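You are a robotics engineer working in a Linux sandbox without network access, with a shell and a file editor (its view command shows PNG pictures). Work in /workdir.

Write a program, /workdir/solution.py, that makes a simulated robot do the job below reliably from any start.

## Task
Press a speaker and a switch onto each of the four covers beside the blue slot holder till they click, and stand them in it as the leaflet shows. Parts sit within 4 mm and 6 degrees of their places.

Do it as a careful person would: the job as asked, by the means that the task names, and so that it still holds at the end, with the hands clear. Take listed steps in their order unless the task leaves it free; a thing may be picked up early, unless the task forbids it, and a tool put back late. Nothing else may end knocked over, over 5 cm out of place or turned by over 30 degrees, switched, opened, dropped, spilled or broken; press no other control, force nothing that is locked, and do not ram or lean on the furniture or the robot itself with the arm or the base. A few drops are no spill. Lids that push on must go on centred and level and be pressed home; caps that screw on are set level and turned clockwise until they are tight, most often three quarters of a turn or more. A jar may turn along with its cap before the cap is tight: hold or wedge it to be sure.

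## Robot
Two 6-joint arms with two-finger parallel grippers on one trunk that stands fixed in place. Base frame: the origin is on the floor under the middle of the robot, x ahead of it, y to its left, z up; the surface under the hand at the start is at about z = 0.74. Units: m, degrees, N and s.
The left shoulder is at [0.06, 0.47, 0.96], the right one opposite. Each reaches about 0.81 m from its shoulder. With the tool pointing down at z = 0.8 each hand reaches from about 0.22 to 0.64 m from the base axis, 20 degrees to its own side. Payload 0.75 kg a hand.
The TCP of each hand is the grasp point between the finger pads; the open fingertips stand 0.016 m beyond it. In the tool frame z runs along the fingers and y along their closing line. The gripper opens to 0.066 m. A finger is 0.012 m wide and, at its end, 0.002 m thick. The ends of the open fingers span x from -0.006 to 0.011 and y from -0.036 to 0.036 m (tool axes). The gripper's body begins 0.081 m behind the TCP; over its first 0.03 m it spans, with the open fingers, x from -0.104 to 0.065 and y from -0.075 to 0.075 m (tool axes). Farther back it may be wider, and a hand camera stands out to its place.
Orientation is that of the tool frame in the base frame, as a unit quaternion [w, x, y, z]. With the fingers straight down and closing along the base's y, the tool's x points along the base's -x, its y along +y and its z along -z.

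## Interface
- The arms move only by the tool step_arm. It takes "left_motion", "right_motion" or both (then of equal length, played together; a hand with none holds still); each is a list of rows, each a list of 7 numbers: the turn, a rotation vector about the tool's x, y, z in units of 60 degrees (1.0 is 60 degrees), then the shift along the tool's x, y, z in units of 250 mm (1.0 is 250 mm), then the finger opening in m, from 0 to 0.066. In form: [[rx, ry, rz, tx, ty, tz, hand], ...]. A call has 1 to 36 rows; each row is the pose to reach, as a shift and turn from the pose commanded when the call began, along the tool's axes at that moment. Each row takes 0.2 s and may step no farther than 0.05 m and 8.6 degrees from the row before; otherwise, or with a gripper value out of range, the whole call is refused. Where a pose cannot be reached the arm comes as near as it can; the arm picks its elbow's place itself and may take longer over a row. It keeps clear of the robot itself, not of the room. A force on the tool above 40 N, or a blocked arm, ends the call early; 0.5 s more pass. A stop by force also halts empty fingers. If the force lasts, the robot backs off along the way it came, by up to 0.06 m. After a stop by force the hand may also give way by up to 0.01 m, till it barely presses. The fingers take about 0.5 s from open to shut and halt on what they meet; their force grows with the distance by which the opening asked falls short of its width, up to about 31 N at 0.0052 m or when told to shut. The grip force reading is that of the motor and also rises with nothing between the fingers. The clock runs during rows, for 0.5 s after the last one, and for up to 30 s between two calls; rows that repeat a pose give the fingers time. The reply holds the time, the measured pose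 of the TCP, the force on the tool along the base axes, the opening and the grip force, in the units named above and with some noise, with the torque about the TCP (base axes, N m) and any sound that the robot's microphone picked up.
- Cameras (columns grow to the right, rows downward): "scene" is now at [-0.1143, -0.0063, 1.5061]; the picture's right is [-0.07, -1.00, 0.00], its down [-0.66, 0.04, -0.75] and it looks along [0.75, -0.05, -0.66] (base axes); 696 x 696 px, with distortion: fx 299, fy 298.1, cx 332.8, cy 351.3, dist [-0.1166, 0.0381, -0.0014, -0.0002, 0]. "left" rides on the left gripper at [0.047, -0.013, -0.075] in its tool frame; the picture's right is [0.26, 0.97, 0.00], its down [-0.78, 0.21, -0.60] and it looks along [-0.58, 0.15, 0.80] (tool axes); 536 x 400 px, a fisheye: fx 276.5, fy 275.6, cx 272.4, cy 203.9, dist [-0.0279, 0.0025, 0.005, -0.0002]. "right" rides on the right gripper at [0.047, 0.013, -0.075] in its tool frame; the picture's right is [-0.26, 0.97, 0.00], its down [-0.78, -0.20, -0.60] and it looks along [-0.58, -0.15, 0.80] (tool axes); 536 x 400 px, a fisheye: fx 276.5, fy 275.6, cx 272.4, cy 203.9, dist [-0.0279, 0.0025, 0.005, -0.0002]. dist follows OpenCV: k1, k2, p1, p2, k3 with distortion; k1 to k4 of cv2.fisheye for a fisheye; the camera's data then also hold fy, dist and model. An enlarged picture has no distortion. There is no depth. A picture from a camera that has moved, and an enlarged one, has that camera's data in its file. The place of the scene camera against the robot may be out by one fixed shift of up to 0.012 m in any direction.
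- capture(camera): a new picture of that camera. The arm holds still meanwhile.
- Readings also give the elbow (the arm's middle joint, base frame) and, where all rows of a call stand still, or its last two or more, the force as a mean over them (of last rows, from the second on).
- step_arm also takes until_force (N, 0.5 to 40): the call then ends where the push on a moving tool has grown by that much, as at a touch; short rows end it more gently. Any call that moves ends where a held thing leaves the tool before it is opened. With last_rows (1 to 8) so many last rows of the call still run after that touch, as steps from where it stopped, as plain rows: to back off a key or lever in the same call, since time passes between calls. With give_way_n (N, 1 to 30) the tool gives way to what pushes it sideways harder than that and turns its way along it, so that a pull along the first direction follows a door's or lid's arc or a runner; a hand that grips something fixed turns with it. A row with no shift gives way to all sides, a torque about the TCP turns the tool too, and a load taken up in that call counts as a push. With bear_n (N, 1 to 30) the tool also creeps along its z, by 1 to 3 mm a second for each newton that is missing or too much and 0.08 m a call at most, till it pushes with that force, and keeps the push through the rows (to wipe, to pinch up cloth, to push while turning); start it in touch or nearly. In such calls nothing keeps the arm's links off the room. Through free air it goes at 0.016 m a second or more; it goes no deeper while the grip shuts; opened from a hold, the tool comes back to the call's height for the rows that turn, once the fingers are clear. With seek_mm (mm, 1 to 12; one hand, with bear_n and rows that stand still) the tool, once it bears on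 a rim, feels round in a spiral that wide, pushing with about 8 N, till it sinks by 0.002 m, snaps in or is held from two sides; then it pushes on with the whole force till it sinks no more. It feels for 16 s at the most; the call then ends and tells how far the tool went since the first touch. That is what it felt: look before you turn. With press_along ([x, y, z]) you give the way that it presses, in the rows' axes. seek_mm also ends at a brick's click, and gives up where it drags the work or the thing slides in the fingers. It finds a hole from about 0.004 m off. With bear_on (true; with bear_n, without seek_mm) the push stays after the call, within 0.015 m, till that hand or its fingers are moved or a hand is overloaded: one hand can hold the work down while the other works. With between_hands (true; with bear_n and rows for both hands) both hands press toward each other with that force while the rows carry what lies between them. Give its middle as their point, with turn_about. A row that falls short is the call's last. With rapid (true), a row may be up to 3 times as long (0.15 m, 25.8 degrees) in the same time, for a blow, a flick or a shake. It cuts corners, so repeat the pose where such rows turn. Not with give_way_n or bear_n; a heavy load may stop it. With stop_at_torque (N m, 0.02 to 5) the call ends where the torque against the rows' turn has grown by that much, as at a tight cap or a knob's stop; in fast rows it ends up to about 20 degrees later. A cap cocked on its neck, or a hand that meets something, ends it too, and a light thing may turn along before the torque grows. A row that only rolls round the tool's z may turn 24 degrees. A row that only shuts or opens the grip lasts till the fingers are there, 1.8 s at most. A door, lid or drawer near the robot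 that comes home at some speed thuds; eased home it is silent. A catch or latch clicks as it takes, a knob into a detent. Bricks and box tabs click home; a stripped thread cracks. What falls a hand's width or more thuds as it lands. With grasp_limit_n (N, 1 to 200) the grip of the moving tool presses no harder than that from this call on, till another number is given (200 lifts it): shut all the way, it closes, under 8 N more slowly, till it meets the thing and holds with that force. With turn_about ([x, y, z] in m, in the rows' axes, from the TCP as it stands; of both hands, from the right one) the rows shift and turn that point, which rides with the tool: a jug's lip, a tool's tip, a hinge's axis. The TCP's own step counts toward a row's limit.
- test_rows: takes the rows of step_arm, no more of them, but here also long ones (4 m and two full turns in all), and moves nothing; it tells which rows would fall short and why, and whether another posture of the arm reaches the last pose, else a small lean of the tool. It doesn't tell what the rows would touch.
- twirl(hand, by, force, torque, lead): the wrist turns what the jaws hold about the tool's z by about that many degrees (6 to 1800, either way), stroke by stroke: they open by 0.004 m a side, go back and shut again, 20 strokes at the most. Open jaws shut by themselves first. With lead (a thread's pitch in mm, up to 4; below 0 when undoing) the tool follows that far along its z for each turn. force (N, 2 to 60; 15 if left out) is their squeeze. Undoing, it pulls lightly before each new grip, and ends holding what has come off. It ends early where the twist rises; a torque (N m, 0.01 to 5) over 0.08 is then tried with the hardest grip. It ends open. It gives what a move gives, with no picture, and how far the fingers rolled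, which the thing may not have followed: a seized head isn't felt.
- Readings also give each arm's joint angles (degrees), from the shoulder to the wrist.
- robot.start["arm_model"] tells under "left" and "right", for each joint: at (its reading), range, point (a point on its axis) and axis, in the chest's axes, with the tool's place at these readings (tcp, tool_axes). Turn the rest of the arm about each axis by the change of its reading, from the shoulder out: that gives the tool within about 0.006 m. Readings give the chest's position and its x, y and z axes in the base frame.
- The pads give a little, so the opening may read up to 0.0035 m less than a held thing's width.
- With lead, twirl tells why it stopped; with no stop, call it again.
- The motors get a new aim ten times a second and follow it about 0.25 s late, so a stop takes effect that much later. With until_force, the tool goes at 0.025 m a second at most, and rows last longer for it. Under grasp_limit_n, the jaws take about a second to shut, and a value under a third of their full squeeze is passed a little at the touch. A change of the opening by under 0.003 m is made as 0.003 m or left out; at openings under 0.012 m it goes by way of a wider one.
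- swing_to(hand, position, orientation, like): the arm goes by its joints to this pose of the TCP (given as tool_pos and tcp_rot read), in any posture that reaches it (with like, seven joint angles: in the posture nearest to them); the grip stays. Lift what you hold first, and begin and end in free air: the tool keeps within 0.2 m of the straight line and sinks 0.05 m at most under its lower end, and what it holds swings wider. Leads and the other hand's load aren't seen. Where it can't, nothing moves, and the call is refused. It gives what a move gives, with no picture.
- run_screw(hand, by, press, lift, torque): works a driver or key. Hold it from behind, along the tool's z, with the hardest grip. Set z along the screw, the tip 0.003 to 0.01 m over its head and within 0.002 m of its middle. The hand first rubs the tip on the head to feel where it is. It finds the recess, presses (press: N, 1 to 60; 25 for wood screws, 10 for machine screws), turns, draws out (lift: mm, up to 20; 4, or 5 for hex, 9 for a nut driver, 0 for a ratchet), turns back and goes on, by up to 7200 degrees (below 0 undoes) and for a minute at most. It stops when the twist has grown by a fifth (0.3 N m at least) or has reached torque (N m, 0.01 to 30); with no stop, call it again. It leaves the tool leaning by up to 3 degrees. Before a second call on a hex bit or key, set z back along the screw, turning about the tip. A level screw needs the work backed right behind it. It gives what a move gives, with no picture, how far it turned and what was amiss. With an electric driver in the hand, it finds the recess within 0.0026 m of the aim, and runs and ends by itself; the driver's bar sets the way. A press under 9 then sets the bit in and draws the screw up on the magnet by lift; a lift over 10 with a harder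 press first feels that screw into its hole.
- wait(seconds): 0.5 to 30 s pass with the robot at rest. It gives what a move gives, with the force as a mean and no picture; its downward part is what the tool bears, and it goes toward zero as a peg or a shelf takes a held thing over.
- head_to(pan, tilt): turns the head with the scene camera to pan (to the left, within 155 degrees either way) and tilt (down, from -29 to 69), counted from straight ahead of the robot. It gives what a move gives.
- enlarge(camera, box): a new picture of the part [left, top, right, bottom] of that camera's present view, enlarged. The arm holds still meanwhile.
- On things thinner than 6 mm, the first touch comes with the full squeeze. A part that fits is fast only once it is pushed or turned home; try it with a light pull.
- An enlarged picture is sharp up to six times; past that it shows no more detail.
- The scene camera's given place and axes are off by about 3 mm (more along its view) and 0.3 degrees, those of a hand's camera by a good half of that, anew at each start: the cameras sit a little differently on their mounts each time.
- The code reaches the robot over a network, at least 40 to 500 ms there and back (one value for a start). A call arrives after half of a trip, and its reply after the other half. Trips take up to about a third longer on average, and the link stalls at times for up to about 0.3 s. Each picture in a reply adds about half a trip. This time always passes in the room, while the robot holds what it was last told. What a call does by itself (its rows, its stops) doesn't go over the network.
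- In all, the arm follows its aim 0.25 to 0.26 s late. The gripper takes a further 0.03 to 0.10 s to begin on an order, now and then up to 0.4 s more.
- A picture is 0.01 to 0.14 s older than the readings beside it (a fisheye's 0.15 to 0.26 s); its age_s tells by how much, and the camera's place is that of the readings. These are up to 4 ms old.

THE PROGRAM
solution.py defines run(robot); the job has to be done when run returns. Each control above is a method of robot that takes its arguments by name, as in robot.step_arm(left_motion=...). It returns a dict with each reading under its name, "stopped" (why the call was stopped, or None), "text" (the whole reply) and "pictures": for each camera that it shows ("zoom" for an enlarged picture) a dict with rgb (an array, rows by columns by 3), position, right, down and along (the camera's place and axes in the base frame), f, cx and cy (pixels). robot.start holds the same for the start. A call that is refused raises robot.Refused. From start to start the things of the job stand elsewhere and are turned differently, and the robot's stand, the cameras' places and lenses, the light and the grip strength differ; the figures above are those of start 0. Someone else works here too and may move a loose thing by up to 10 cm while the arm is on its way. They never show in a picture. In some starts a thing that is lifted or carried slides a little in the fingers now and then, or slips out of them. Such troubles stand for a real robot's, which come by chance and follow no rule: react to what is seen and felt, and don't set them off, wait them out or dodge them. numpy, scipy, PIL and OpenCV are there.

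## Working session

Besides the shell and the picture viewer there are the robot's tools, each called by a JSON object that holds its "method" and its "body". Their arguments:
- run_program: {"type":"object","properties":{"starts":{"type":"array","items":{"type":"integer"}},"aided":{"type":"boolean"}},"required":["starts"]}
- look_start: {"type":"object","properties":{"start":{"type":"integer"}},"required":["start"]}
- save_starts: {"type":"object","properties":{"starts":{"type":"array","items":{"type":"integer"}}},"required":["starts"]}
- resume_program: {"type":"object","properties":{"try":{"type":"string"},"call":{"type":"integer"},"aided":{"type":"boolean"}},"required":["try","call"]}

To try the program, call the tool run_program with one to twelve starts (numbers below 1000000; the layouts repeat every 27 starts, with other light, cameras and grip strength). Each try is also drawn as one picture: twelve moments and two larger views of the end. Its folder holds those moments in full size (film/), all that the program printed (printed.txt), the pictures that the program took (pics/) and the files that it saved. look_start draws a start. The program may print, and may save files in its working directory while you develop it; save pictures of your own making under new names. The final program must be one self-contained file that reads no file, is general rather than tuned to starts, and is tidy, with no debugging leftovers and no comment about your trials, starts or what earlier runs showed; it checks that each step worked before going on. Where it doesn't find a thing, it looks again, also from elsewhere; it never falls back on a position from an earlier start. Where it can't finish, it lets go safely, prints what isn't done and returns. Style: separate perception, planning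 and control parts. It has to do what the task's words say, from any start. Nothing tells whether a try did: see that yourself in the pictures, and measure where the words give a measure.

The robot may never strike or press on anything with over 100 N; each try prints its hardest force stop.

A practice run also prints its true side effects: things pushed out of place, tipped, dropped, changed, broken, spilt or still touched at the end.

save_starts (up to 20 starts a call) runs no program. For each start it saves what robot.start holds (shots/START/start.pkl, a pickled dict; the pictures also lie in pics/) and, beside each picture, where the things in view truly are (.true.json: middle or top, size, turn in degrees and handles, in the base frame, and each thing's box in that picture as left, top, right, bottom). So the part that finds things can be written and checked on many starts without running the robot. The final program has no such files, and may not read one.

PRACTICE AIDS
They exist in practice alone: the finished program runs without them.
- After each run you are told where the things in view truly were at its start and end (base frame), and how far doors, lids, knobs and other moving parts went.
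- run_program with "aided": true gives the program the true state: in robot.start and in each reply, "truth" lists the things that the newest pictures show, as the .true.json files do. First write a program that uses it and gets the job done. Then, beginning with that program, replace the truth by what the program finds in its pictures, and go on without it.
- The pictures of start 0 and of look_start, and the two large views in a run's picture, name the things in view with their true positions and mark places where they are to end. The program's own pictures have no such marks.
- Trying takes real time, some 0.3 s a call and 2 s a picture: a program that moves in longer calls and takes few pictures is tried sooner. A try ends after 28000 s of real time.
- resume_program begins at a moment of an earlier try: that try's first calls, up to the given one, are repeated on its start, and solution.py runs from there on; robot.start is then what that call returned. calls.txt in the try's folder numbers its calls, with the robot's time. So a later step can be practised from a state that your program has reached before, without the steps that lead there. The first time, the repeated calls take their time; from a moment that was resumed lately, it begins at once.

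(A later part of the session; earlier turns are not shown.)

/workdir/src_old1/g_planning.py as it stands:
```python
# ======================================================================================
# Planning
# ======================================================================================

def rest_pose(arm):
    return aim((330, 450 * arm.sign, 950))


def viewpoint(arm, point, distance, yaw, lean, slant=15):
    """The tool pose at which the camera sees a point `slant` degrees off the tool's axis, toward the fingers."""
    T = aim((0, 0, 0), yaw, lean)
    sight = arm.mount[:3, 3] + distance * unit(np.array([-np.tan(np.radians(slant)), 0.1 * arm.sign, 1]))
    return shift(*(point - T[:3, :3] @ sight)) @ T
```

```bash
cd /workdir && cat src/g_planning.py
```

```text
# ======================================================================================
# Planning: grasps, places and routes. Costs are in rough units of bother, infinite where it can't be done.
# ======================================================================================

class Grasp:
    """A way to hold a thing: the tool's pose T in its frame, the opening before and the reading after."""

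    def __init__(self, tips, opening, width, cost=0.0):
        self.T, self.opening, self.width, self.cost = tips @ shift(*-TIP), opening, width, cost


# A cover is held across its batteries, a speaker by its magnet. A switch is fitted while held by its sides; as it
# lies on one of them, a first hand takes it by the ends of its flange.
COVER_GRASPS = [Grasp(shift(-16, 47, 4.8 + abs(lean) / 15) @ turn(y=lean) @ turn(z=a) @ DOWN, 54, 34.4, abs(lean) / 25)
                for lean in (0, 12, -12, 23, -23, 33, -33) for a in (0, 180)]
SPEAKER_GRASPS = [Grasp(shift(z=3.9) @ turn(z=a) @ DOWN, 22, 13.2, abs(wrap(a - 90)) / 200)
                  for a in (90, 65, 115, -90, -65, -115)]
FITTING_GRASPS = [Grasp(shift(z=1.5) @ turn(x=lean) @ turn(z=a) @ DOWN, 20, 6.0, abs(lean) / 8)
                  for lean in (0, 15, -15) for a in (90, -90)]
SIDE_GRASPS = [Grasp(shift(z=3.5) @ turn(x=roll) @ turn(z=a) @ DOWN @ shift(z=2), opening, 6.0, cost)
               for roll in range(-180, 180, 20) for a in (90, -90) for opening, cost in ((20, 0.5), (13, 1.5))]
END_GRASPS = [Grasp(shift(z=0.3) @ turn(y=roll) @ turn(x=skew) @ turn(z=a) @ DOWN @ shift(z=depth), opening, 26.8,
                    abs(skew) / 8 + (2.2 - depth) + (35 - opening) / 3)
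              for roll in range(-180, 180, 10) for skew in (0, 12, -12) for a in (0, 180)
              for depth in (2.2, 1.4, 0.4) for opening in (35, 32)]
ACROSS_GRASPS = [Grasp(shift(0, -1.5, 3) @ turn(y=side) @ turn(x=lean) @ turn(z=a) @ DOWN @ shift(z=depth), 21, 13.5,
                       1 + (2.2 - depth)) for side in (90, -90) for lean in (0, 15, -15, 30, -30)
                 for a in (90, -90) for depth in (2.2, 1.0)]

REST = np.array([0.0, -14.0, 124.0, 0.0, 70.0, 0.0])
HOVER = 45.0
DRAG_OPENING = 24.0


def cheapest(options):
    """The option, a tuple that begins with its cost, that costs least; None where none can be done."""
    return min((option for option in options if option[0] < np.inf), key=lambda option: option[0], default=None)


def tilt(T):
    return angle_between(T[:3, 2], -UP)


def strain(arm, *poses):
    """How awkward the worst of these poses is for the arm."""
    worst = 0.0
    for T in poses:
        q = arm.posture(T)
        if q is None:
            return np.inf
        shortfalls = np.maximum(0, (52 - q[2], 30 - q[4], 20 - arm.chain.room(q)))
        worst = max(worst, np.sum((shortfalls / 10) ** 2) + abs(q[5]) / 500)
    return worst


class Workspace:
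    """Judges poses of the hands among the things on the table, leaving out those `without`."""

    def __init__(self, scene, *without):
        self.relief = scene.relief(*without)
        self.margins = [self.relief.widened(by) for by in (1, 3, 8)]

    def crowding(self, T, *openings):
        """How near the hand at this pose comes to things, at any of the openings."""
        points = apply(T, np.vstack([hand_points(round(opening)) for opening in openings]))
        near, fair, wide = (relief.clearance(points) < 0.3 for relief in self.margins)
        return np.inf if near else 2.0 * fair + 0.4 * wide

    def cost(self, arm, T, grasp):
        """Of coming down to a thing at the pose T and gripping it."""
        tool = T @ grasp.T
        if tilt(tool) > 50:
            return np.inf
        cost = grasp.cost + strain(arm, tool, shift(z=HOVER + 25) @ tool) + (tilt(tool) / 30) ** 2
        return cost if cost == np.inf else cost + self.crowding(tool, grasp.opening, grasp.width + 2)

    def room(self, arm, q):
        """The height of the arm and its load over what lies near beneath."""
        points = [hand_points(round(max(arm.opening, arm.asked_opening)))]
        if arm.held:
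            points += [apply(inv(arm.grasp), hull) for hull in HULLS[arm.held.kind]]
        T, _, joints = arm.chain.joints(q + arm.offsets)
        forearm = np.linspace(joints[2], joints[4], 12) - 55 * UP
        return self.margins[-1].clearance(apply(arm.base, np.vstack([apply(T, np.vstack(points)), forearm])))

    def route(self, arm, goal):
        """Postures that lead through free air to the posture `goal`: up, across and down."""
        def raised(q, height, drawn_in):
            q = q.copy()
            while arm.place(q)[2, 3] < height and q[1] > -40 and q[2] < 160:
                q += (0, -1.5, drawn_in, 0, 0, 0)
            return q

        def least_room(way):
            return min(self.room(arm, q) for a, b in zip(way, way[1:])
                       for q in np.linspace(a, b, 2 + int(np.abs(b - a).max() / 4)))

        wanted, tried = min(30.0, self.room(arm, arm.q), self.room(arm, goal)) - 3, []
        for height, drawn_in in itertools.product((0, 820, 860, 900, 950, 1000, 1070), (0.0, 0.8)):
            way = [arm.q, raised(arm.q, height, drawn_in), raised(goal, height, drawn_in), goal]
            tried.append((least_room(way), way[1:]))
            if tried[-1][0] >= wanted:
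                break
        room, way = max(tried, key=lambda option: option[0])
        if room < min(wanted, 5):
            raise Trouble(f"there is no free way for the {arm.side} arm")
        return way


def viewpoint(arm, point, distance, yaw, lean, slant=15):
    """The tool pose at which the camera sees a point `slant` degrees off the tool's axis, toward the fingers."""
    T = aim((0, 0, 0), yaw, lean)
    sight = arm.mount[:3, 3] + distance * unit(np.array([-np.tan(np.radians(slant)), 0.1 * arm.sign, 1]))
    return shift(*(point - T[:3, :3] @ sight)) @ T


def plan_far_look(arm, point, roll, lean):
    """A posture for a look at a whole cover, as near to the roll and lean wished as the arm's reach allows."""
    poses = [viewpoint(arm, point, 250 + 40 * k, arm.bearing(point) + arm.sign * roll * 0.7 ** k, lean + 7 * k)
             for k in range(4)]
    return next((arm.posture(T) for T in poses if strain(arm, T) < 3), None)


def plan_hover(arm, T, point):
    """A tool pose over the pose T, moved along its x as far as it can be to look down on a point."""
    along = unit(T[:3, 0] * (1, 1, 0))
    by = (point - apply(T, (-5, 0, 0))) @ along * along
    poses = [shift(*share * by + HOVER * UP) @ T for share in (1, 0.7, 0.4)]
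    return next((T for T in poses if strain(arm, T) < 4), shift(z=HOVER) @ T)


def plan_close_look(space, arm, point, roll):
    """The posture nearest to the one wished for a close look at a point of the table."""
    options = []
    for more_roll, lean, farther in itertools.product((0, 20, -20, 45, -45), (0, 10, 20, 30), (0, 25, 60)):
        yaw = arm.bearing(point) + arm.sign * (roll + more_roll)
        q = arm.posture(viewpoint(arm, point, 140 + farther, yaw, lean, 20))
        if q is not None and space.room(arm, q) > 12:
            options.append((abs(more_roll) + 2 * abs(lean) + farther, q))
            if options[-1][0] == 0:
                break
    if not options:
        raise Trouble(f"the {arm.side} hand cannot come near {point.round()}")
    return cheapest(options)[1]


# ---- covers

def entry(stand, grasp):
    """The tool's poses from before a slot down into it, along its back wall."""
    return [stand @ shift(0, up, out) @ grasp for up, out in ((58, 40), (39, 7), (27, 1.5), (14, 1), (3, 0))]


def plan_standing(space, arm, T, stand):
    """The cost and the grasp for taking a cover from the pose T to its stand."""
    return cheapest((space.cost(arm, T, grasp) + strain(arm, *entry(stand, grasp.T)[::2]), grasp)
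                    for grasp in COVER_GRASPS)


def plan_carrying(space, arms, T, target):
    """The cost, the arm and the grasp for taking a lying cover from the pose T to the target."""
    starts = [(space.cost(arm, T, grasp), arm, grasp) for arm in arms for grasp in COVER_GRASPS]
    return cheapest((cost + space.cost(arm, target, grasp), arm, grasp) for cost, arm, grasp in starts if cost < np.inf)


def plan_fitting(arm, seat, grasps):
    """The cost and the grasp, out of these, with which the arm can bring a part down to its seat."""
    return cheapest((grasp.cost + strain(arm, seat @ grasp.T, shift(z=HOVER) @ seat @ grasp.T), grasp)
                    for grasp in grasps) or (np.inf, None)


def bench_cost(space, arms, T, stand, missing):
    """Of fitting the missing parts to a cover at the pose T and then standing it."""
    standing = plan_standing(space, arms[0], T, stand)
    cost = standing[0] if standing else np.inf
    if "speaker" in missing:
        cost += plan_fitting(arms[0], T @ SEATS["speaker"], SPEAKER_GRASPS[::3])[0]
    if "switch" in missing:
        costs = [plan_fitting(arm, T @ SEATS["switch"], FITTING_GRASPS)[0] for arm in arms]
        cost += min(costs[0] / 2, 6) + costs[1]
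    return cost


def bench_places(arms, free):
    """Free poses for a cover with the seats of its parts in reach, the likeliest first."""
    def stretch(arm, points, easy):
        return (np.maximum(0, np.linalg.norm(points[:, :2] - arm.shoulder[:2], axis=1) - easy) / 12) ** 2

    (left, right), found = arms, []
    places = np.array([(x, y, TABLE) for x in range(260, 480, 5) for y in range(-140, 140, 5)], float)
    for yaw in range(0, 360, 10):
        speaker_seat, switch_seat, grip = (places + apply(turn(z=yaw), T[:3, 3])
                                           for T in (*SEATS.values(), COVER_GRASPS[0].T))
        cost = (stretch(left, speaker_seat, 560) + np.minimum(stretch(left, switch_seat, 560) / 2, 6)
                + stretch(right, switch_seat, 560) + stretch(left, grip, 575) / 10)
        near = np.flatnonzero(cost < 14)
        room = free.at(places[near, None] + apply(turn(z=yaw), FOOTPRINT)).min(1)
        cost = np.where(room >= 7.5, cost[near] + np.maximum(0, 18 - room) / 4, np.inf)
        for _ in range(3):
            if cost.min(initial=np.inf) < np.inf:
                best = places[near[cost.argmin()]]
                found.append((cost.min(), flat(*best[:2], yaw)))
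                cost[np.linalg.norm(places[near] - best, axis=1) < 25] = np.inf
    return sorted(found, key=lambda place: place[0])


def in_reach(scene, arms, cover):
    space = Workspace(scene, cover)
    return any(space.cost(arm, cover.T, grasp) < 5 for arm in arms for grasp in COVER_GRASPS)


def plan_bench(scene, arms, cover, stand, missing, *ignored):
    """Where to work on a cover: the cost, its pose there, and the arm and grasp that bring it, if it has to move."""
    space, options = Workspace(scene, cover, *ignored), []
    options.append((bench_cost(space, arms, cover.T, stand, missing) - 3, cover.T, None, None))
    for rough, T in bench_places(arms, scene.free_room(cover, *ignored, overhang=16))[:40]:
        carrying = plan_carrying(space, arms, cover.T, T)
        if carrying:
            options.append((rough / 2 + carrying[0] + bench_cost(space, arms, T, stand, missing), T, *carrying[1:]))
    return cheapest(options)


def plan_aside(scene, arms, cover):
    """The cost, the pose, the arm and the grasp for putting a cover out of the way, to the right."""
    space, free = Workspace(scene, cover), scene.free_room(cover)
    targets = [flat(x, y, yaw_of(cover.T)) for x in range(300, 560, 20) for y in range(-420, -140, 20)]
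    targets = [T for T in targets if free.at(apply(T, FOOTPRINT)).min() > 12 and gap(T, cover.T)[0] > 60]
    plans = [(T, plan_carrying(space, arms, cover.T, T)) for T in targets]
    return cheapest((plan[0] + T[1, 3] / 100, T, *plan[1:]) for T, plan in plans if plan)


def plan_dragging(scene, arms, cover):
    """For a cover out of reach: the cost, the arm, its tool's pose on the bare plate, and the shift to make."""
    free, right = scene.free_room(cover), arms[1]
    wrists = [apply(cover.T @ grasp.T, right.chain.wrist) for grasp in COVER_GRASPS[:10]]
    footprint, strokes = apply(cover.T, FOOTPRINT), []
    at_first = free.at(footprint).min()
    for heading in range(90, 300, 10):
        way, least = apply(turn(z=heading), (1, 0, 0)), 25.0
        for length in range(10, 200, 10):
            room = free.at(footprint + length * way).min()
            if room < min(at_first + length / 10 - 2, 9):
                break
            least = min(least, room + max(0, 40 - length) / 2)
            beyond = np.linalg.norm(wrists + length * way - right.shoulder, axis=1).min() - 555
            if length >= 30:
                strokes.append((max(0, beyond) / 8 + length / 60 + (25 - least) / 8, length * way))
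    if not strokes:
        return None
    cost, by = cheapest(strokes)
    space, touches = Workspace(scene), []
    for arm, x, y, lean, roll in itertools.product(arms, (-45, -15, 10, 28), (-60, -20, 15), (0, 10, 20, 30, 38),
                                                   (0, 25, -25)):
        spot = apply(cover.T, (x, y, PLATE + TIP_WIDTH / 2 * np.sin(np.radians(lean))))
        T = aim(spot, arm.bearing(spot) + roll, lean) @ shift(*-TIP)
        bother = strain(arm, T, shift(z=HOVER) @ T, shift(*by) @ T) + lean / 15 + np.hypot(x, y) / 60 + abs(roll) / 80
        if bother < np.inf:
            bother += 2 * space.crowding(shift(z=2) @ T, DRAG_OPENING) + 2 * (arm is not right)
            touches.append((cost + bother, arm, inv(cover.T) @ T, by))
    return cheapest(touches)


def plan_next_cover(scene, arms, covers, stand, missing):
    """What to do next so that one of these covers comes to lie where it can be worked on: a name and its details."""
    def benches(ignored):
        plans = [(plan_bench(scene, arms, cover, stand, missing, *ignored), cover) for cover in near]
        return cheapest((plan[0], cover, *plan[1:]) for plan, cover in plans if plan) or (np.inf,)

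    def in_the_way(things, T):
        return min(things, key=lambda thing: min(np.linalg.norm(apply(T, FOOTPRINT) - p, axis=1).min()
                                                 for p in thing.hulls()[0][::4]))

    near, loose = [cover for cover in covers if in_reach(scene, arms, cover)], scene.switches + scene.speakers
    plain = benches([])
    if plain[0] > 10:
        cleared = benches(loose)
        if cleared[0] + 8 < plain[0]:
            return "clear", in_the_way(loose, cleared[2]), cleared[2]
    if plain[0] < np.inf:
        return "bring", *plain[1:]
    crowded = benches(loose + scene.covers)
    if crowded[0] < np.inf and scene.covers[1:]:
        other = in_the_way([cover for cover in scene.covers if cover is not crowded[1]], crowded[2])
        aside = plan_aside(scene, arms, other)
        if aside:
            return "put aside", other, *aside[1:]
    drags = [(plan_dragging(scene, arms, cover), cover) for cover in covers if cover not in near]
    drag = cheapest((plan[0], cover, *plan[1:]) for plan, cover in drags if plan)
    if not drag:
        raise Trouble("no cover can be brought to where both hands reach")
    return "drag", *drag[1:]


# ---- speakers and switches

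def plan_handover(space, giver, taker, held, seat):
    """How a switch passes from the hand that holds it at the pose `held` in its frame to the one that fits it.

    Gives the cost, the switch's pose between the hands, and the taker's grasp.
    """
    apart = angle_between(held[:3, 2], -UP)
    fittings = sorted((plan_fitting(taker, seat, [grasp]) for grasp in FITTING_GRASPS), key=lambda plan: plan[0])[:2]
    if apart < 84 or fittings[0][1] is None:
        return None
    across, options = unit(held[:3, 2] * (1, 1, 0) + (1e-6, 0, 0)), []
    upright = turn(z=-np.degrees(np.arctan2(across[1], across[0])))
    height = TABLE + 50 + max(0, apart - 105) * 1.2
    for x, y, heading, share in itertools.product((320, 370), (-25, 25), (-30, 0, 30), (0.5, 0.4, 0.6)):
        T = shift(x, y, height) @ turn(z=heading - 90 * giver.sign) @ turn(y=share * apart) @ upright
        for fitting, grasp in (plan for plan in fittings if plan[1]):
            cost = (fitting + strain(giver, T @ held, T @ held @ shift(z=-40)) + abs(share - 0.5)
                    + strain(taker, T @ grasp.T, T @ grasp.T @ shift(z=-HOVER)))
            options.append((cost + max(0, 100 - apart) / 8 + (height - TABLE - 50) / 25, T, grasp))
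    for cost, T, grasp in sorted(options, key=lambda option: option[0]):
        for lift in (0, 20, 45) if cost < np.inf else ():
            hands = np.vstack([apply(T @ held, hand_points(35)), apply(T @ grasp.T, hand_points(20))])
            if space.margins[-1].clearance(hands) + lift > 15:
                return cost + lift / 25, shift(z=lift) @ T, grasp
    return None


def plan_setting_down(scene, arm, part, held, keep_free=()):
    """The cost and the pose in which to lay a small part, held at the pose `held` in its frame, on the bare mat."""
    free, space = scene.free_room(part), Workspace(scene, part)
    rests = [turning(up, UP) for up in ([UP] if part.kind == "speaker" else [(1, 0, 0), (-1, 0, 0), UP])]
    rest = next((T for T in rests if tilt(T @ held) < 42), turning(held[:3, 2], -UP))
    rest = shift(z=-min(apply(rest, hull)[:, 2].min() for hull in HULLS[part.kind])) @ rest
    places = np.array([(x, y, TABLE) for x in range(240, 480, 8) for y in range(-100, 330, 8)], float)
    room = free.at(places)
    for T in keep_free:
        room = np.minimum(room, Solid.box((*-COVER_HALF, -9), (*COVER_HALF, 9)).placed(T).distance(places) - 10)
    cost = np.where(room > 16, np.maximum(0, 40 - room) / 6 + np.abs(places[:, 1] - 100) / 100, np.inf)
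    cost += np.maximum(0, np.linalg.norm(places[:, :2] - arm.shoulder[:2], axis=1) - 550) / 4
    options = []
    for k in np.argsort(cost)[:25]:
        for yaw in range(0, 360, 30):
            T = flat(*places[k, :2], yaw) @ rest
            bother = cost[k] + strain(arm, T @ held, shift(z=HOVER) @ T @ held)
            if bother < np.inf:
                options.append((bother + space.crowding(shift(z=3) @ T @ held, 36), T))
    return cheapest(options)


def plan_picking(scene, arms, part, seat, failed):
    """The cost, the arm and the grasp for a small part, and what follows: to "fit", "hand over" or "set down".

    Grasps like those that have `failed` cost more. With no seat the part is only to be moved away.
    """
    space = Workspace(scene, part)
    grasps = SPEAKER_GRASPS if part.kind == "speaker" else FITTING_GRASPS + SIDE_GRASPS + END_GRASPS + ACROSS_GRASPS
    grasps = [grasp for grasp in grasps if (part.T @ grasp.T)[2, 2] < -0.6]
    picks = []
    for arm, grasp in itertools.product(arms, grasps):
        cost = space.cost(arm, part.T, grasp)
        if cost < np.inf:
            cost += 3 * sum(np.all(np.less(gap(part.T @ grasp.T, T), (8, 15))) for T in failed)
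            picks.append((cost, arm, grasp))
    options = []
    for cost, arm, grasp in sorted(picks, key=lambda pick: pick[0])[:60]:
        if options and cheapest(options)[0] <= cost:
            break
        options.append((cost + (0 if seat is None else 12), arm, grasp, "set down"))
        if seat is not None and grasp.width > 20:
            handover = plan_handover(space, arm, arms[arm is arms[0]], grasp.T, seat)
            options += [(cost + 1 + handover[0], arm, grasp, "hand over")] if handover else []
        elif seat is not None and grasp in FITTING_GRASPS + SPEAKER_GRASPS:
            options.append((cost + plan_fitting(arm, seat, [grasp])[0], arm, grasp, "fit"))
    return cheapest(options)
```

```bash
cd /workdir && cat src/c_models.py src/d_scene.py
```

```text
# ======================================================================================
# Perception, part 2: the shapes of the things.
# ======================================================================================

class Shape:
    """A body made of blocks (low corner, high corner and, if turned, a pose).

    Called with an eye's place it serves as a model: it gives the edges seen from there.
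    """
    CORNERS = np.array(list(itertools.product((0, 1), repeat=3)))
    EDGES = [(a, a + b) for a in range(8) for b in (1, 2, 4) if not a & b]

    def __init__(self, blocks, spacing, least=3.0):
        self.solids, self.corners, edges, self.least = [], [], [], least
        for low, high, *T in blocks:
            T = T[0] if T else np.eye(4)
            corners = apply(T, np.where(self.CORNERS, high, low))
            self.solids.append(Solid.box(low, high).placed(T))
            self.corners.append(corners)
            edges += [segment(corners[a], corners[b], spacing) for a, b in self.EDGES
                      if np.linalg.norm(corners[a] - corners[b]) > 1.2 * spacing]
        self.points, self.tangents = join(edges)

    def hides(self, eye, points):
        return np.any([solid.grown(-0.03).hides(eye, points) for solid in self.solids], 0)

    def __call__(self, eye):
        seen = ~self.hides(eye, self.points)
        return [(self.points[seen], self.tangents[seen], colour, 0, self.least)]

    def outline(self, eye, margin):
        """The edges with nothing of the body within `margin` on their outer side, running anticlockwise."""
        points, tangents = self(eye)[0][:2]
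        outward = margin * unit(np.cross(points - eye, tangents))
        free = [~self.hides(eye, eye + 9 * (points + s * outward - eye))
                & ~self.hides(eye, eye + 9 * (points + 0.15 * s * outward - eye)) for s in (1, -1)]
        one_side = free[0] != free[1]
        return points[one_side], (tangents * np.where(free[0], 1, -1)[:, None])[one_side]


def rounded_outline(half, radius, spacing):
    parts = []
    for k, corner in enumerate([(1, 1), (-1, 1), (-1, -1), (1, -1)]):
        centre, out = np.r_[(half - radius) * corner, 0], turn(z=90 * k)[:3, 1]
        following = np.r_[(half - radius) * (-corner[1], corner[0]), 0]
        parts += [circle(centre, radius, 2, 90 * k, 90 * k + 90),
                  segment(centre + radius * out, following + radius * out, spacing)]
    return join(parts)


def window(centre, half, spacing, z=0.0):
    corners = [np.r_[centre + np.array(half) * c, z] for c in [(1, 1), (1, -1), (-1, -1), (-1, 1)]]
    return join([segment(0.85 * a + 0.15 * b, 0.15 * a + 0.85 * b, spacing)
                 for a, b in zip(corners, corners[1:] + corners[:1])])


# Fingers, in the tool's frame: wedges that meet at their tips.
TIP = np.array([3.35, 0.0, 15.65])
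TIP_WIDTH, TIP_THICKNESS = 9.9, 1.55


def finger_solids(opening):
    solids = []
    for s in (1, -1):
        normals = np.array([[0, 0, 1], [0, 0, -1], [1, 0, 0.19], [-1, 0, 0.35], [0, -s, -0.1], [0, s, 0.46]])
        inner = TIP + (0, s * opening / 2, 0)
        solids.append(Solid(normals, normals @ inner + (0, 97, TIP_WIDTH / 2, TIP_WIDTH / 2, 0, TIP_THICKNESS)))
    return solids


@functools.cache
def hand_points(opening):
    """Points on the fingers, the gripper's body and the camera."""
    points = [TIP + (x, s * y, -back) for back in (0, 2, 4, 7, 10, 14, 18, 23, 30, 40, 50, 65, 80)
              for x in np.linspace(-TIP_WIDTH / 2 - 0.35 * back, TIP_WIDTH / 2 + 0.19 * back, 5)
              for y in (opening / 2 + 0.1 * back, opening / 2 + TIP_THICKNESS + 0.46 * back) for s in (1, -1)]
    points += itertools.product(np.linspace(-104, 65, 9), np.linspace(-75, 75, 8), (-81, -111))
    points += itertools.product((-104, -60, -20, 20, 65), (-40, 0, 40), (-140, -170))
    points += itertools.product((30, 65), (-30, 0, 30), (-60,))
    return np.array(points)


def fingers(opening):
    near, far = (TIP + (s * TIP_WIDTH / 2, opening / 2 - 0.1, 0) for s in (1, -1))
    outer = near + (0, TIP_THICKNESS, 0)
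    points, tangents = join([segment(outer + np.array([0.19, 0.46, -1]) * 30, outer, 1.0),
                             segment(0.9 * near + 0.1 * far, 0.1 * near + 0.9 * far, 0.7),
                             segment(far, far + np.array([-0.35, 0.1, -1]) * 40, 1.5)])
    edges = join([(points * (1, s, 1), tangents * (s, 1, s)) for s in (1, -1)])
    return lambda eye: [(*edges, brightness, 1, 5.0)]


# Cover: origin under the middle of the plate, y toward the battery end, z toward the parts.
COVER_HALF = np.array([62.5, 75.0])
PLATE = 1.8
COVER_BLOCKS = [Solid.box((-58, 29, 0), (53, 48, 18.5)), Solid.box((-58, 48, 0), (54, 69.5, 18.5))]
COVER_SLOT = np.array([45.1, -7.9])
COVER_POSTS = [(-36.5, 2), (7.5, 2), (-38.5, -40.5), (5.5, -40.5)]
SEATS = {"speaker": shift(36.1, 56, 16.3), "switch": shift(*COVER_SLOT, 5.0)}
COVER_TERMINALS = np.array([(50, 38.3, 18), (-4, 57, 18), (-56, 38, 18), (-56, 57, 18)])
COVER_OUTLINE = join([rounded_outline(COVER_HALF, 9.0, 3.0),
                      window(COVER_SLOT, (2.1, 5.4), 2.0), window((-36.1, 20.9), (4.3, 3.4), 2.0)])


def lying_cover(eye):
    points, tangents = COVER_OUTLINE[0] + (0, 0, PLATE), COVER_OUTLINE[1]
    seen = ~np.any([block.hides(eye, points) for block in COVER_BLOCKS], 0)
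    return [(points[seen], tangents[seen], greenness, 1, 3.0)]


def raised_cover(eye):
    return [(*lying_cover(eye)[0][:2], strongest_colour, 1, 2.5)]


# Speaker: origin under its middle, z toward the magnet, the copper tab toward -y.
SPEAKER_RADIUS, SPEAKER_RIM, SPEAKER_HEIGHT = 11.45, 2.9, 5.8
SPEAKER_TAB = np.array([0.0, -9.1, 3.7])
SPEAKER_SOLIDS = [Solid.disc((0, 0), SPEAKER_RADIUS, 0, SPEAKER_RIM), Solid.disc((0, 0), 7.0, 0, SPEAKER_HEIGHT)]


def speaker(eye):
    foot, rim, magnet = (circle((0, 0, z), radius, 60) for z, radius in
                         ((0, SPEAKER_RADIUS), (SPEAKER_RIM, SPEAKER_RADIUS), (SPEAKER_HEIGHT, 6.8)))
    points, tangents = join([foot, rim, magnet, window(SPEAKER_TAB[:2], (4.7, 1.4), 0.5, SPEAKER_TAB[2])])
    seen = ~np.any([solid.grown(-0.3).hides(eye, points) for solid in SPEAKER_SOLIDS], 0)
    return [(points[seen], tangents[seen], colour, 0, 3.0)]


# Switch: origin in the middle of the flange's knob side, z toward the pins, the knob toward -y.
SWITCH_HALF = np.array([3.45, 13.7])
SWITCH_BLOCKS = [((-3.25, -13.7, 0), (3.25, 13.7, 0.6)), ((-3.45, -8.6, 0.2), (3.45, 8.6, 5.95)),
                 ((-3.3, -8.45, 5.95), (3.3, 8.45, 6.75)), ((-1.8, -4.5, -4.25), (1.8, -0.75, 0))]
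SWITCH_PINS = [((x - 0.2, y - 0.4, 6.75), (x + 0.2, y + 0.4, 10.3))
               for x in (-1.45, 1.45) for y in (-6.1, -2.03, 2.03, 6.1)]
SWITCH = Shape(SWITCH_BLOCKS + SWITCH_PINS, 0.7)
SWITCH_KNOB = np.array([0.0, -2.7, -2.8])
SWITCH_MIDDLE = np.array([0.0, 0.0, 3.0])
SWITCH_HOLES = [join([circle((0, y, z), 1.1, 10) for y in (-11.1, 11.1)]) for z in (-0.01, 0.61)]
SWITCH_FACE = join([SWITCH_HOLES[0], window((0, 0), (2.0, 5.2), 0.7, -0.01)])


def switch(eye):
    points, tangents = SWITCH_HOLES[1] if eye[2] > 0 else SWITCH_FACE
    seen = ~SWITCH.hides(eye, points) & (abs(eye[2]) > 0.25 * np.linalg.norm(eye))
    return [(*distinct(*join([SWITCH(eye)[0][:2], (points[seen], tangents[seen])]), eye, 0.7), colour, 0, 2.0)]


# Holder: origin on the table under its middle, the label toward -y. A slot's origin is the middle of its floor.
HOLDER_HALF, HOLDER_TOP = np.array([71.9, 89.5]), 2.9
HOLDER_LABEL = np.array([0.0, -86.0, HOLDER_TOP])
SLOTS = [shift(0, -71.65 + 45 * k, HOLDER_TOP) @ turn(x=-11.8) for k in range(4)]
STANDS = [slot @ shift(0, 1.5, COVER_HALF[1] + 3.5) @ turn(x=90) for slot in SLOTS[::-1]]
HOLDER = Shape([((*-HOLDER_HALF, 0), (*HOLDER_HALF, HOLDER_TOP)),
                (HOLDER_LABEL - (20, 3.5, 0.01), HOLDER_LABEL + (20, 3.5, 0.01))]
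               + [((-67.9, 2, 0), (67.9, 6.95, 36.1), slot) for slot in SLOTS]
               + [((-67.9, -7.2, -2), (67.9, -6.2, 23.9), slot) for slot in SLOTS], 5.0)


def holder_outline(eye):
    return [(*HOLDER.outline(eye, 3.0), blueness, -1, 3.0)]


# Parts board: origin on the table under its middle, the speakers' pedestals toward +y.
BOARD_HALF, BOARD_TOP = np.array([72.0, 43.0]), 6.0
BOARD_COLUMNS = (-54, -18, 18, 54)
PEDESTALS = [shift(x, 22, 13) for x in BOARD_COLUMNS]
BOARD = Shape([((*-BOARD_HALF, 0), (*BOARD_HALF, BOARD_TOP))]
              + [((x - 4, y - 4, BOARD_TOP), (x + 4, y + 4, 14)) for x in BOARD_COLUMNS for y in (-30.5, -9.5)], 2.0)


def block(low, high):
    return np.where(Shape.CORNERS, high, low).astype(float)


FOOTPRINT = np.vstack([rounded_outline(COVER_HALF, 9.0, 7.0)[0],
                       [(x, y, 0) for x in np.linspace(-52, 52, 11) for y in np.linspace(-65, 65, 14)]])

# The room that each kind of thing takes, as the corners of convex bodies; a glint is a switch seen from afar.
HULLS = {
    "cover": [np.vstack([FOOTPRINT, FOOTPRINT + (0, 0, PLATE)]),
              block((-60, 29.5, 0), (54, 65, 18.5)), circle((36.1, 56, 22), 14, 12)[0],
              block((41.5, -21.6, 0), (48.6, 5.8, 15.3))] + [circle((x, y, 10), 3.5, 8)[0] for x, y in COVER_POSTS],
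    "speaker": [np.vstack([circle((0, 0, z), SPEAKER_RADIUS, 12)[0] for z in (0, SPEAKER_RIM)]),
                circle((0, 0, SPEAKER_HEIGHT), 7.0, 12)[0]],
    "switch": [block(*corners) for corners in SWITCH_BLOCKS] + [block((-1.7, -6.5, 6.75), (1.7, 6.5, 10.3))],
    "glint": [circle((0, 0, 4), 14, 12)[0]],
    "holder": HOLDER.corners,
    "board": BOARD.corners + [circle(T[:3, 3], 9, 12)[0] for T in PEDESTALS],
}


# ======================================================================================
# Perception, part 4: the table as a whole.
# ======================================================================================

class Thing:
    def __init__(self, kind, T):
        self.kind, self.T = kind, T

    @property
    def at(self):
        return self.T[:3, 3]

    def hulls(self):
        return [apply(self.T, hull) for hull in HULLS[self.kind]]


class Relief:
    """The height over the table of what lies on it, on a grid of 1 mm."""

    def __init__(self, origin, heights, beyond=100.0):
        self.origin, self.heights, self.beyond = origin, heights, beyond

    def cells(self, points):
        return np.int32(np.round(points[..., :2] - self.origin))

    def add(self, things):
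        for hull in sorted((hull for thing in things for hull in thing.hulls()), key=lambda hull: hull[:, 2].max()):
            low, high = np.maximum(self.cells(hull.min(0)), 0), np.maximum(self.cells(hull.max(0)) + 1, 0)
            part = self.heights[low[1]:high[1], low[0]:high[0]]
            if part.size:
                mask = cv2.fillConvexPoly(np.zeros(part.shape, np.uint8), cv2.convexHull(self.cells(hull) - low), 1)
                np.maximum(part, mask * np.float32(hull[:, 2].max() - TABLE), out=part)
        return self

    def at(self, points):
        x, y = np.moveaxis(self.cells(points), -1, 0)
        rows, columns = self.heights.shape
        heights = self.heights[np.clip(y, 0, rows - 1), np.clip(x, 0, columns - 1)]
        return np.where((y < 0) | (y >= rows), np.maximum(heights, self.beyond), heights)

    def clearance(self, points):
        return (points[..., 2] - TABLE - self.at(points)).min(-1)

    def widened(self, by):
        return Relief(self.origin, cv2.dilate(self.heights, disc(by)))

    def landing(self, eye, point, height):
        """Where the line of sight through the point comes down to `height` over what lies there."""
        line = eye + (point - eye) * ((np.arange(TABLE + 30, TABLE, -0.5) - eye[2]) / (point[2] - eye[2]))[:, None]
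        return line[np.argmax(line[:, 2] <= TABLE + self.at(line) + height)]


def disc(radius):
    return cv2.getStructuringElement(cv2.MORPH_ELLIPSE, (2 * radius + 1, 2 * radius + 1))


def magnet_spots(whiteness):
    """How much whiter each spot of a top view is than all of a speaker's rim around it."""
    rim = [np.roll(whiteness, np.int32(np.round(p[1::-1])), (0, 1)) for p in circle((1.5, 0, 0), 9.3, 16)[0]]
    return cv2.GaussianBlur(whiteness, (0, 0), 3) - np.max(rim, 0)


class Scene:
    """The things on the table, from a wide picture of the covers and a closer one of the parts board."""
    CLUTTER = 25.0

    def __init__(self, wide, close, holder, standing):
        self.eye = close.eye
        self.fixed = [Thing("holder", holder)] + [Thing("cover", holder @ T) for T in STANDS[:standing]]
        centre = apply(holder, (220, -60, 0))
        self.covers = [Thing("cover", levelled(fit.T, wide.eye)) for fit in find_covers(wide, centre, 340, 7)]
        self.boards = [Thing("board", fit.T) for fit in find_boards(close, apply(holder, (0, -180, 0)), 220)]
        self.top = TopView([wide, close], holder[:2, 3] + (-70, -150), (310, 450), TABLE + 8, 1.0)
        self.origin = self.top.points[0, 0, :2]
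        green = np.uint8(self.top.seen & (off_mat(cv2.GaussianBlur(self.top.rgb, (0, 0), 1)) < 0.5))
        behind_edge = np.maximum.accumulate(cv2.morphologyEx(green, cv2.MORPH_OPEN, disc(2)), 1)
        self.table = cv2.morphologyEx(behind_edge, cv2.MORPH_CLOSE, disc(6)) > 0
        self.speakers, self.switches = self.find_parts(close)
        self.clutter = self.find_clutter(green)

    @property
    def things(self):
        return self.fixed + self.covers + self.boards + self.speakers + self.switches

    def parts(self, kind):
        return self.speakers if kind == "speaker" else self.switches

    def claim(self, kinds):
        """Counts parts of these kinds that lie on a cover's seats as its own; gives the covers with the first."""
        bearers = []
        for kind, cover in itertools.product(kinds, self.covers):
            for part in list(self.parts(kind)):
                if np.linalg.norm(apply(inv(cover.T @ SEATS[kind]), part.at)[:2]) < 14:
                    self.parts(kind).remove(part)
                    bearers += [cover] if kind == kinds[0] else []
        return bearers

    def relief(self, *without):
        return Relief(self.origin, self.clutter.copy()).add([t for t in self.things if t not in without])

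    def free_room(self, *without, overhang=0):
        """How far each place on the mat is from the nearest thing or edge, laid out like a relief."""
        free = (self.relief(*without).heights == 0) & (self.table | np.roll(self.table, -overhang, 1))
        distances = cv2.distanceTransform(np.pad(np.uint8(free)[1:-1, 1:-1], 1), cv2.DIST_L2, 5)
        return Relief(self.origin, distances, 0.0)

    def bare(self, things):
        return Relief(self.origin, np.zeros(self.table.shape, np.float32)).add(things)

    def find_parts(self, view):
        """Speakers show as a bright magnet in a dark green ring, and switches by their copper."""
        top, ground = self.top, self.bare(self.covers + self.boards)
        white = np.percentile(patch(view, self.fixed[0].T @ shift(*HOLDER_LABEL), 2.5), 80, axis=0)
        if self.boards:
            white = np.median([np.percentile(patch(view, self.boards[0].T @ shift(x, -10, BOARD_TOP), 8), 70, axis=0)
                               for x in (-66, -36, 0, 36, 66)], 0)
        rgb = cv2.GaussianBlur(top.rgb, (0, 0), 1) * np.float32(200 / white)
        magnets = magnet_spots(rgb.min(-1) / 200)
        peaks = (magnets == cv2.dilate(magnets, disc(10))) & (magnets > 0.2) & self.table
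        speakers = [Thing("speaker", turned_to_tab(view, self.speaker_under(p, ground)))
                    for p in top.points[peaks] if self.in_the_open(p)]
        copper = np.uint8((warmth(rgb + 25) > 0.02) & self.table & ~(cv2.dilate(np.uint8(peaks), disc(15)) > 0))
        count, labels, stats, _ = cv2.connectedComponentsWithStats(cv2.morphologyEx(copper, cv2.MORPH_CLOSE, disc(2)))
        glints = [top.points[labels == k].mean(0) for k in range(1, count)
                  if stats[k, cv2.CC_STAT_AREA] >= 40 and stats[k, 2:4].max() <= 45]
        filled = Relief(self.origin, cv2.morphologyEx(ground.heights, cv2.MORPH_CLOSE, disc(3)))
        return speakers, [Thing("glint", shift(*filled.landing(self.eye, p, 5.0))) for p in glints if self.in_the_open(p)]

    def speaker_under(self, point, ground):
        """The pose of a speaker whose magnet lies on the line of sight through the point."""
        return shift(*ground.landing(self.eye, point, SPEAKER_HEIGHT) - (0, 0, SPEAKER_HEIGHT))

    def in_the_open(self, point):
        """Whether a point of the top view lies short of the leaflets and isn't hidden by the holder's load."""
        holder = self.fixed[0].T
        standing = [Solid.box((-70, -75, -5), (70, 80, 25)).placed(thing.T) for thing in self.fixed[1:]]
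        x, y, _ = apply(inv(holder), point)
        return -240 < x < 420 and y < (190 if x > 80 else -92) and not any(s.hides(self.eye, point) for s in standing)

    def find_clutter(self, green):
        """Heights assumed for all that is neither mat nor a known thing, the leaflets behind included."""
        known = np.zeros_like(green)
        for hull in (hull for thing in self.things for hull in thing.hulls()):
            seen_at = self.eye + (hull - self.eye) * (TABLE + 8 - self.eye[2]) / (hull[:, 2:] - self.eye[2])
            cv2.fillConvexPoly(known, cv2.convexHull(np.int32(np.vstack([hull, seen_at])[:, :2] - self.origin)), 1)
        unknown = np.uint8(self.table & (green == 0) & (cv2.dilate(known, disc(6)) == 0))
        heights = self.CLUTTER * np.float32(cv2.morphologyEx(unknown, cv2.MORPH_OPEN, disc(5)))
        heights[apply(inv(self.fixed[0].T), self.top.points)[..., 1] > 228] = 300
        return heights
```

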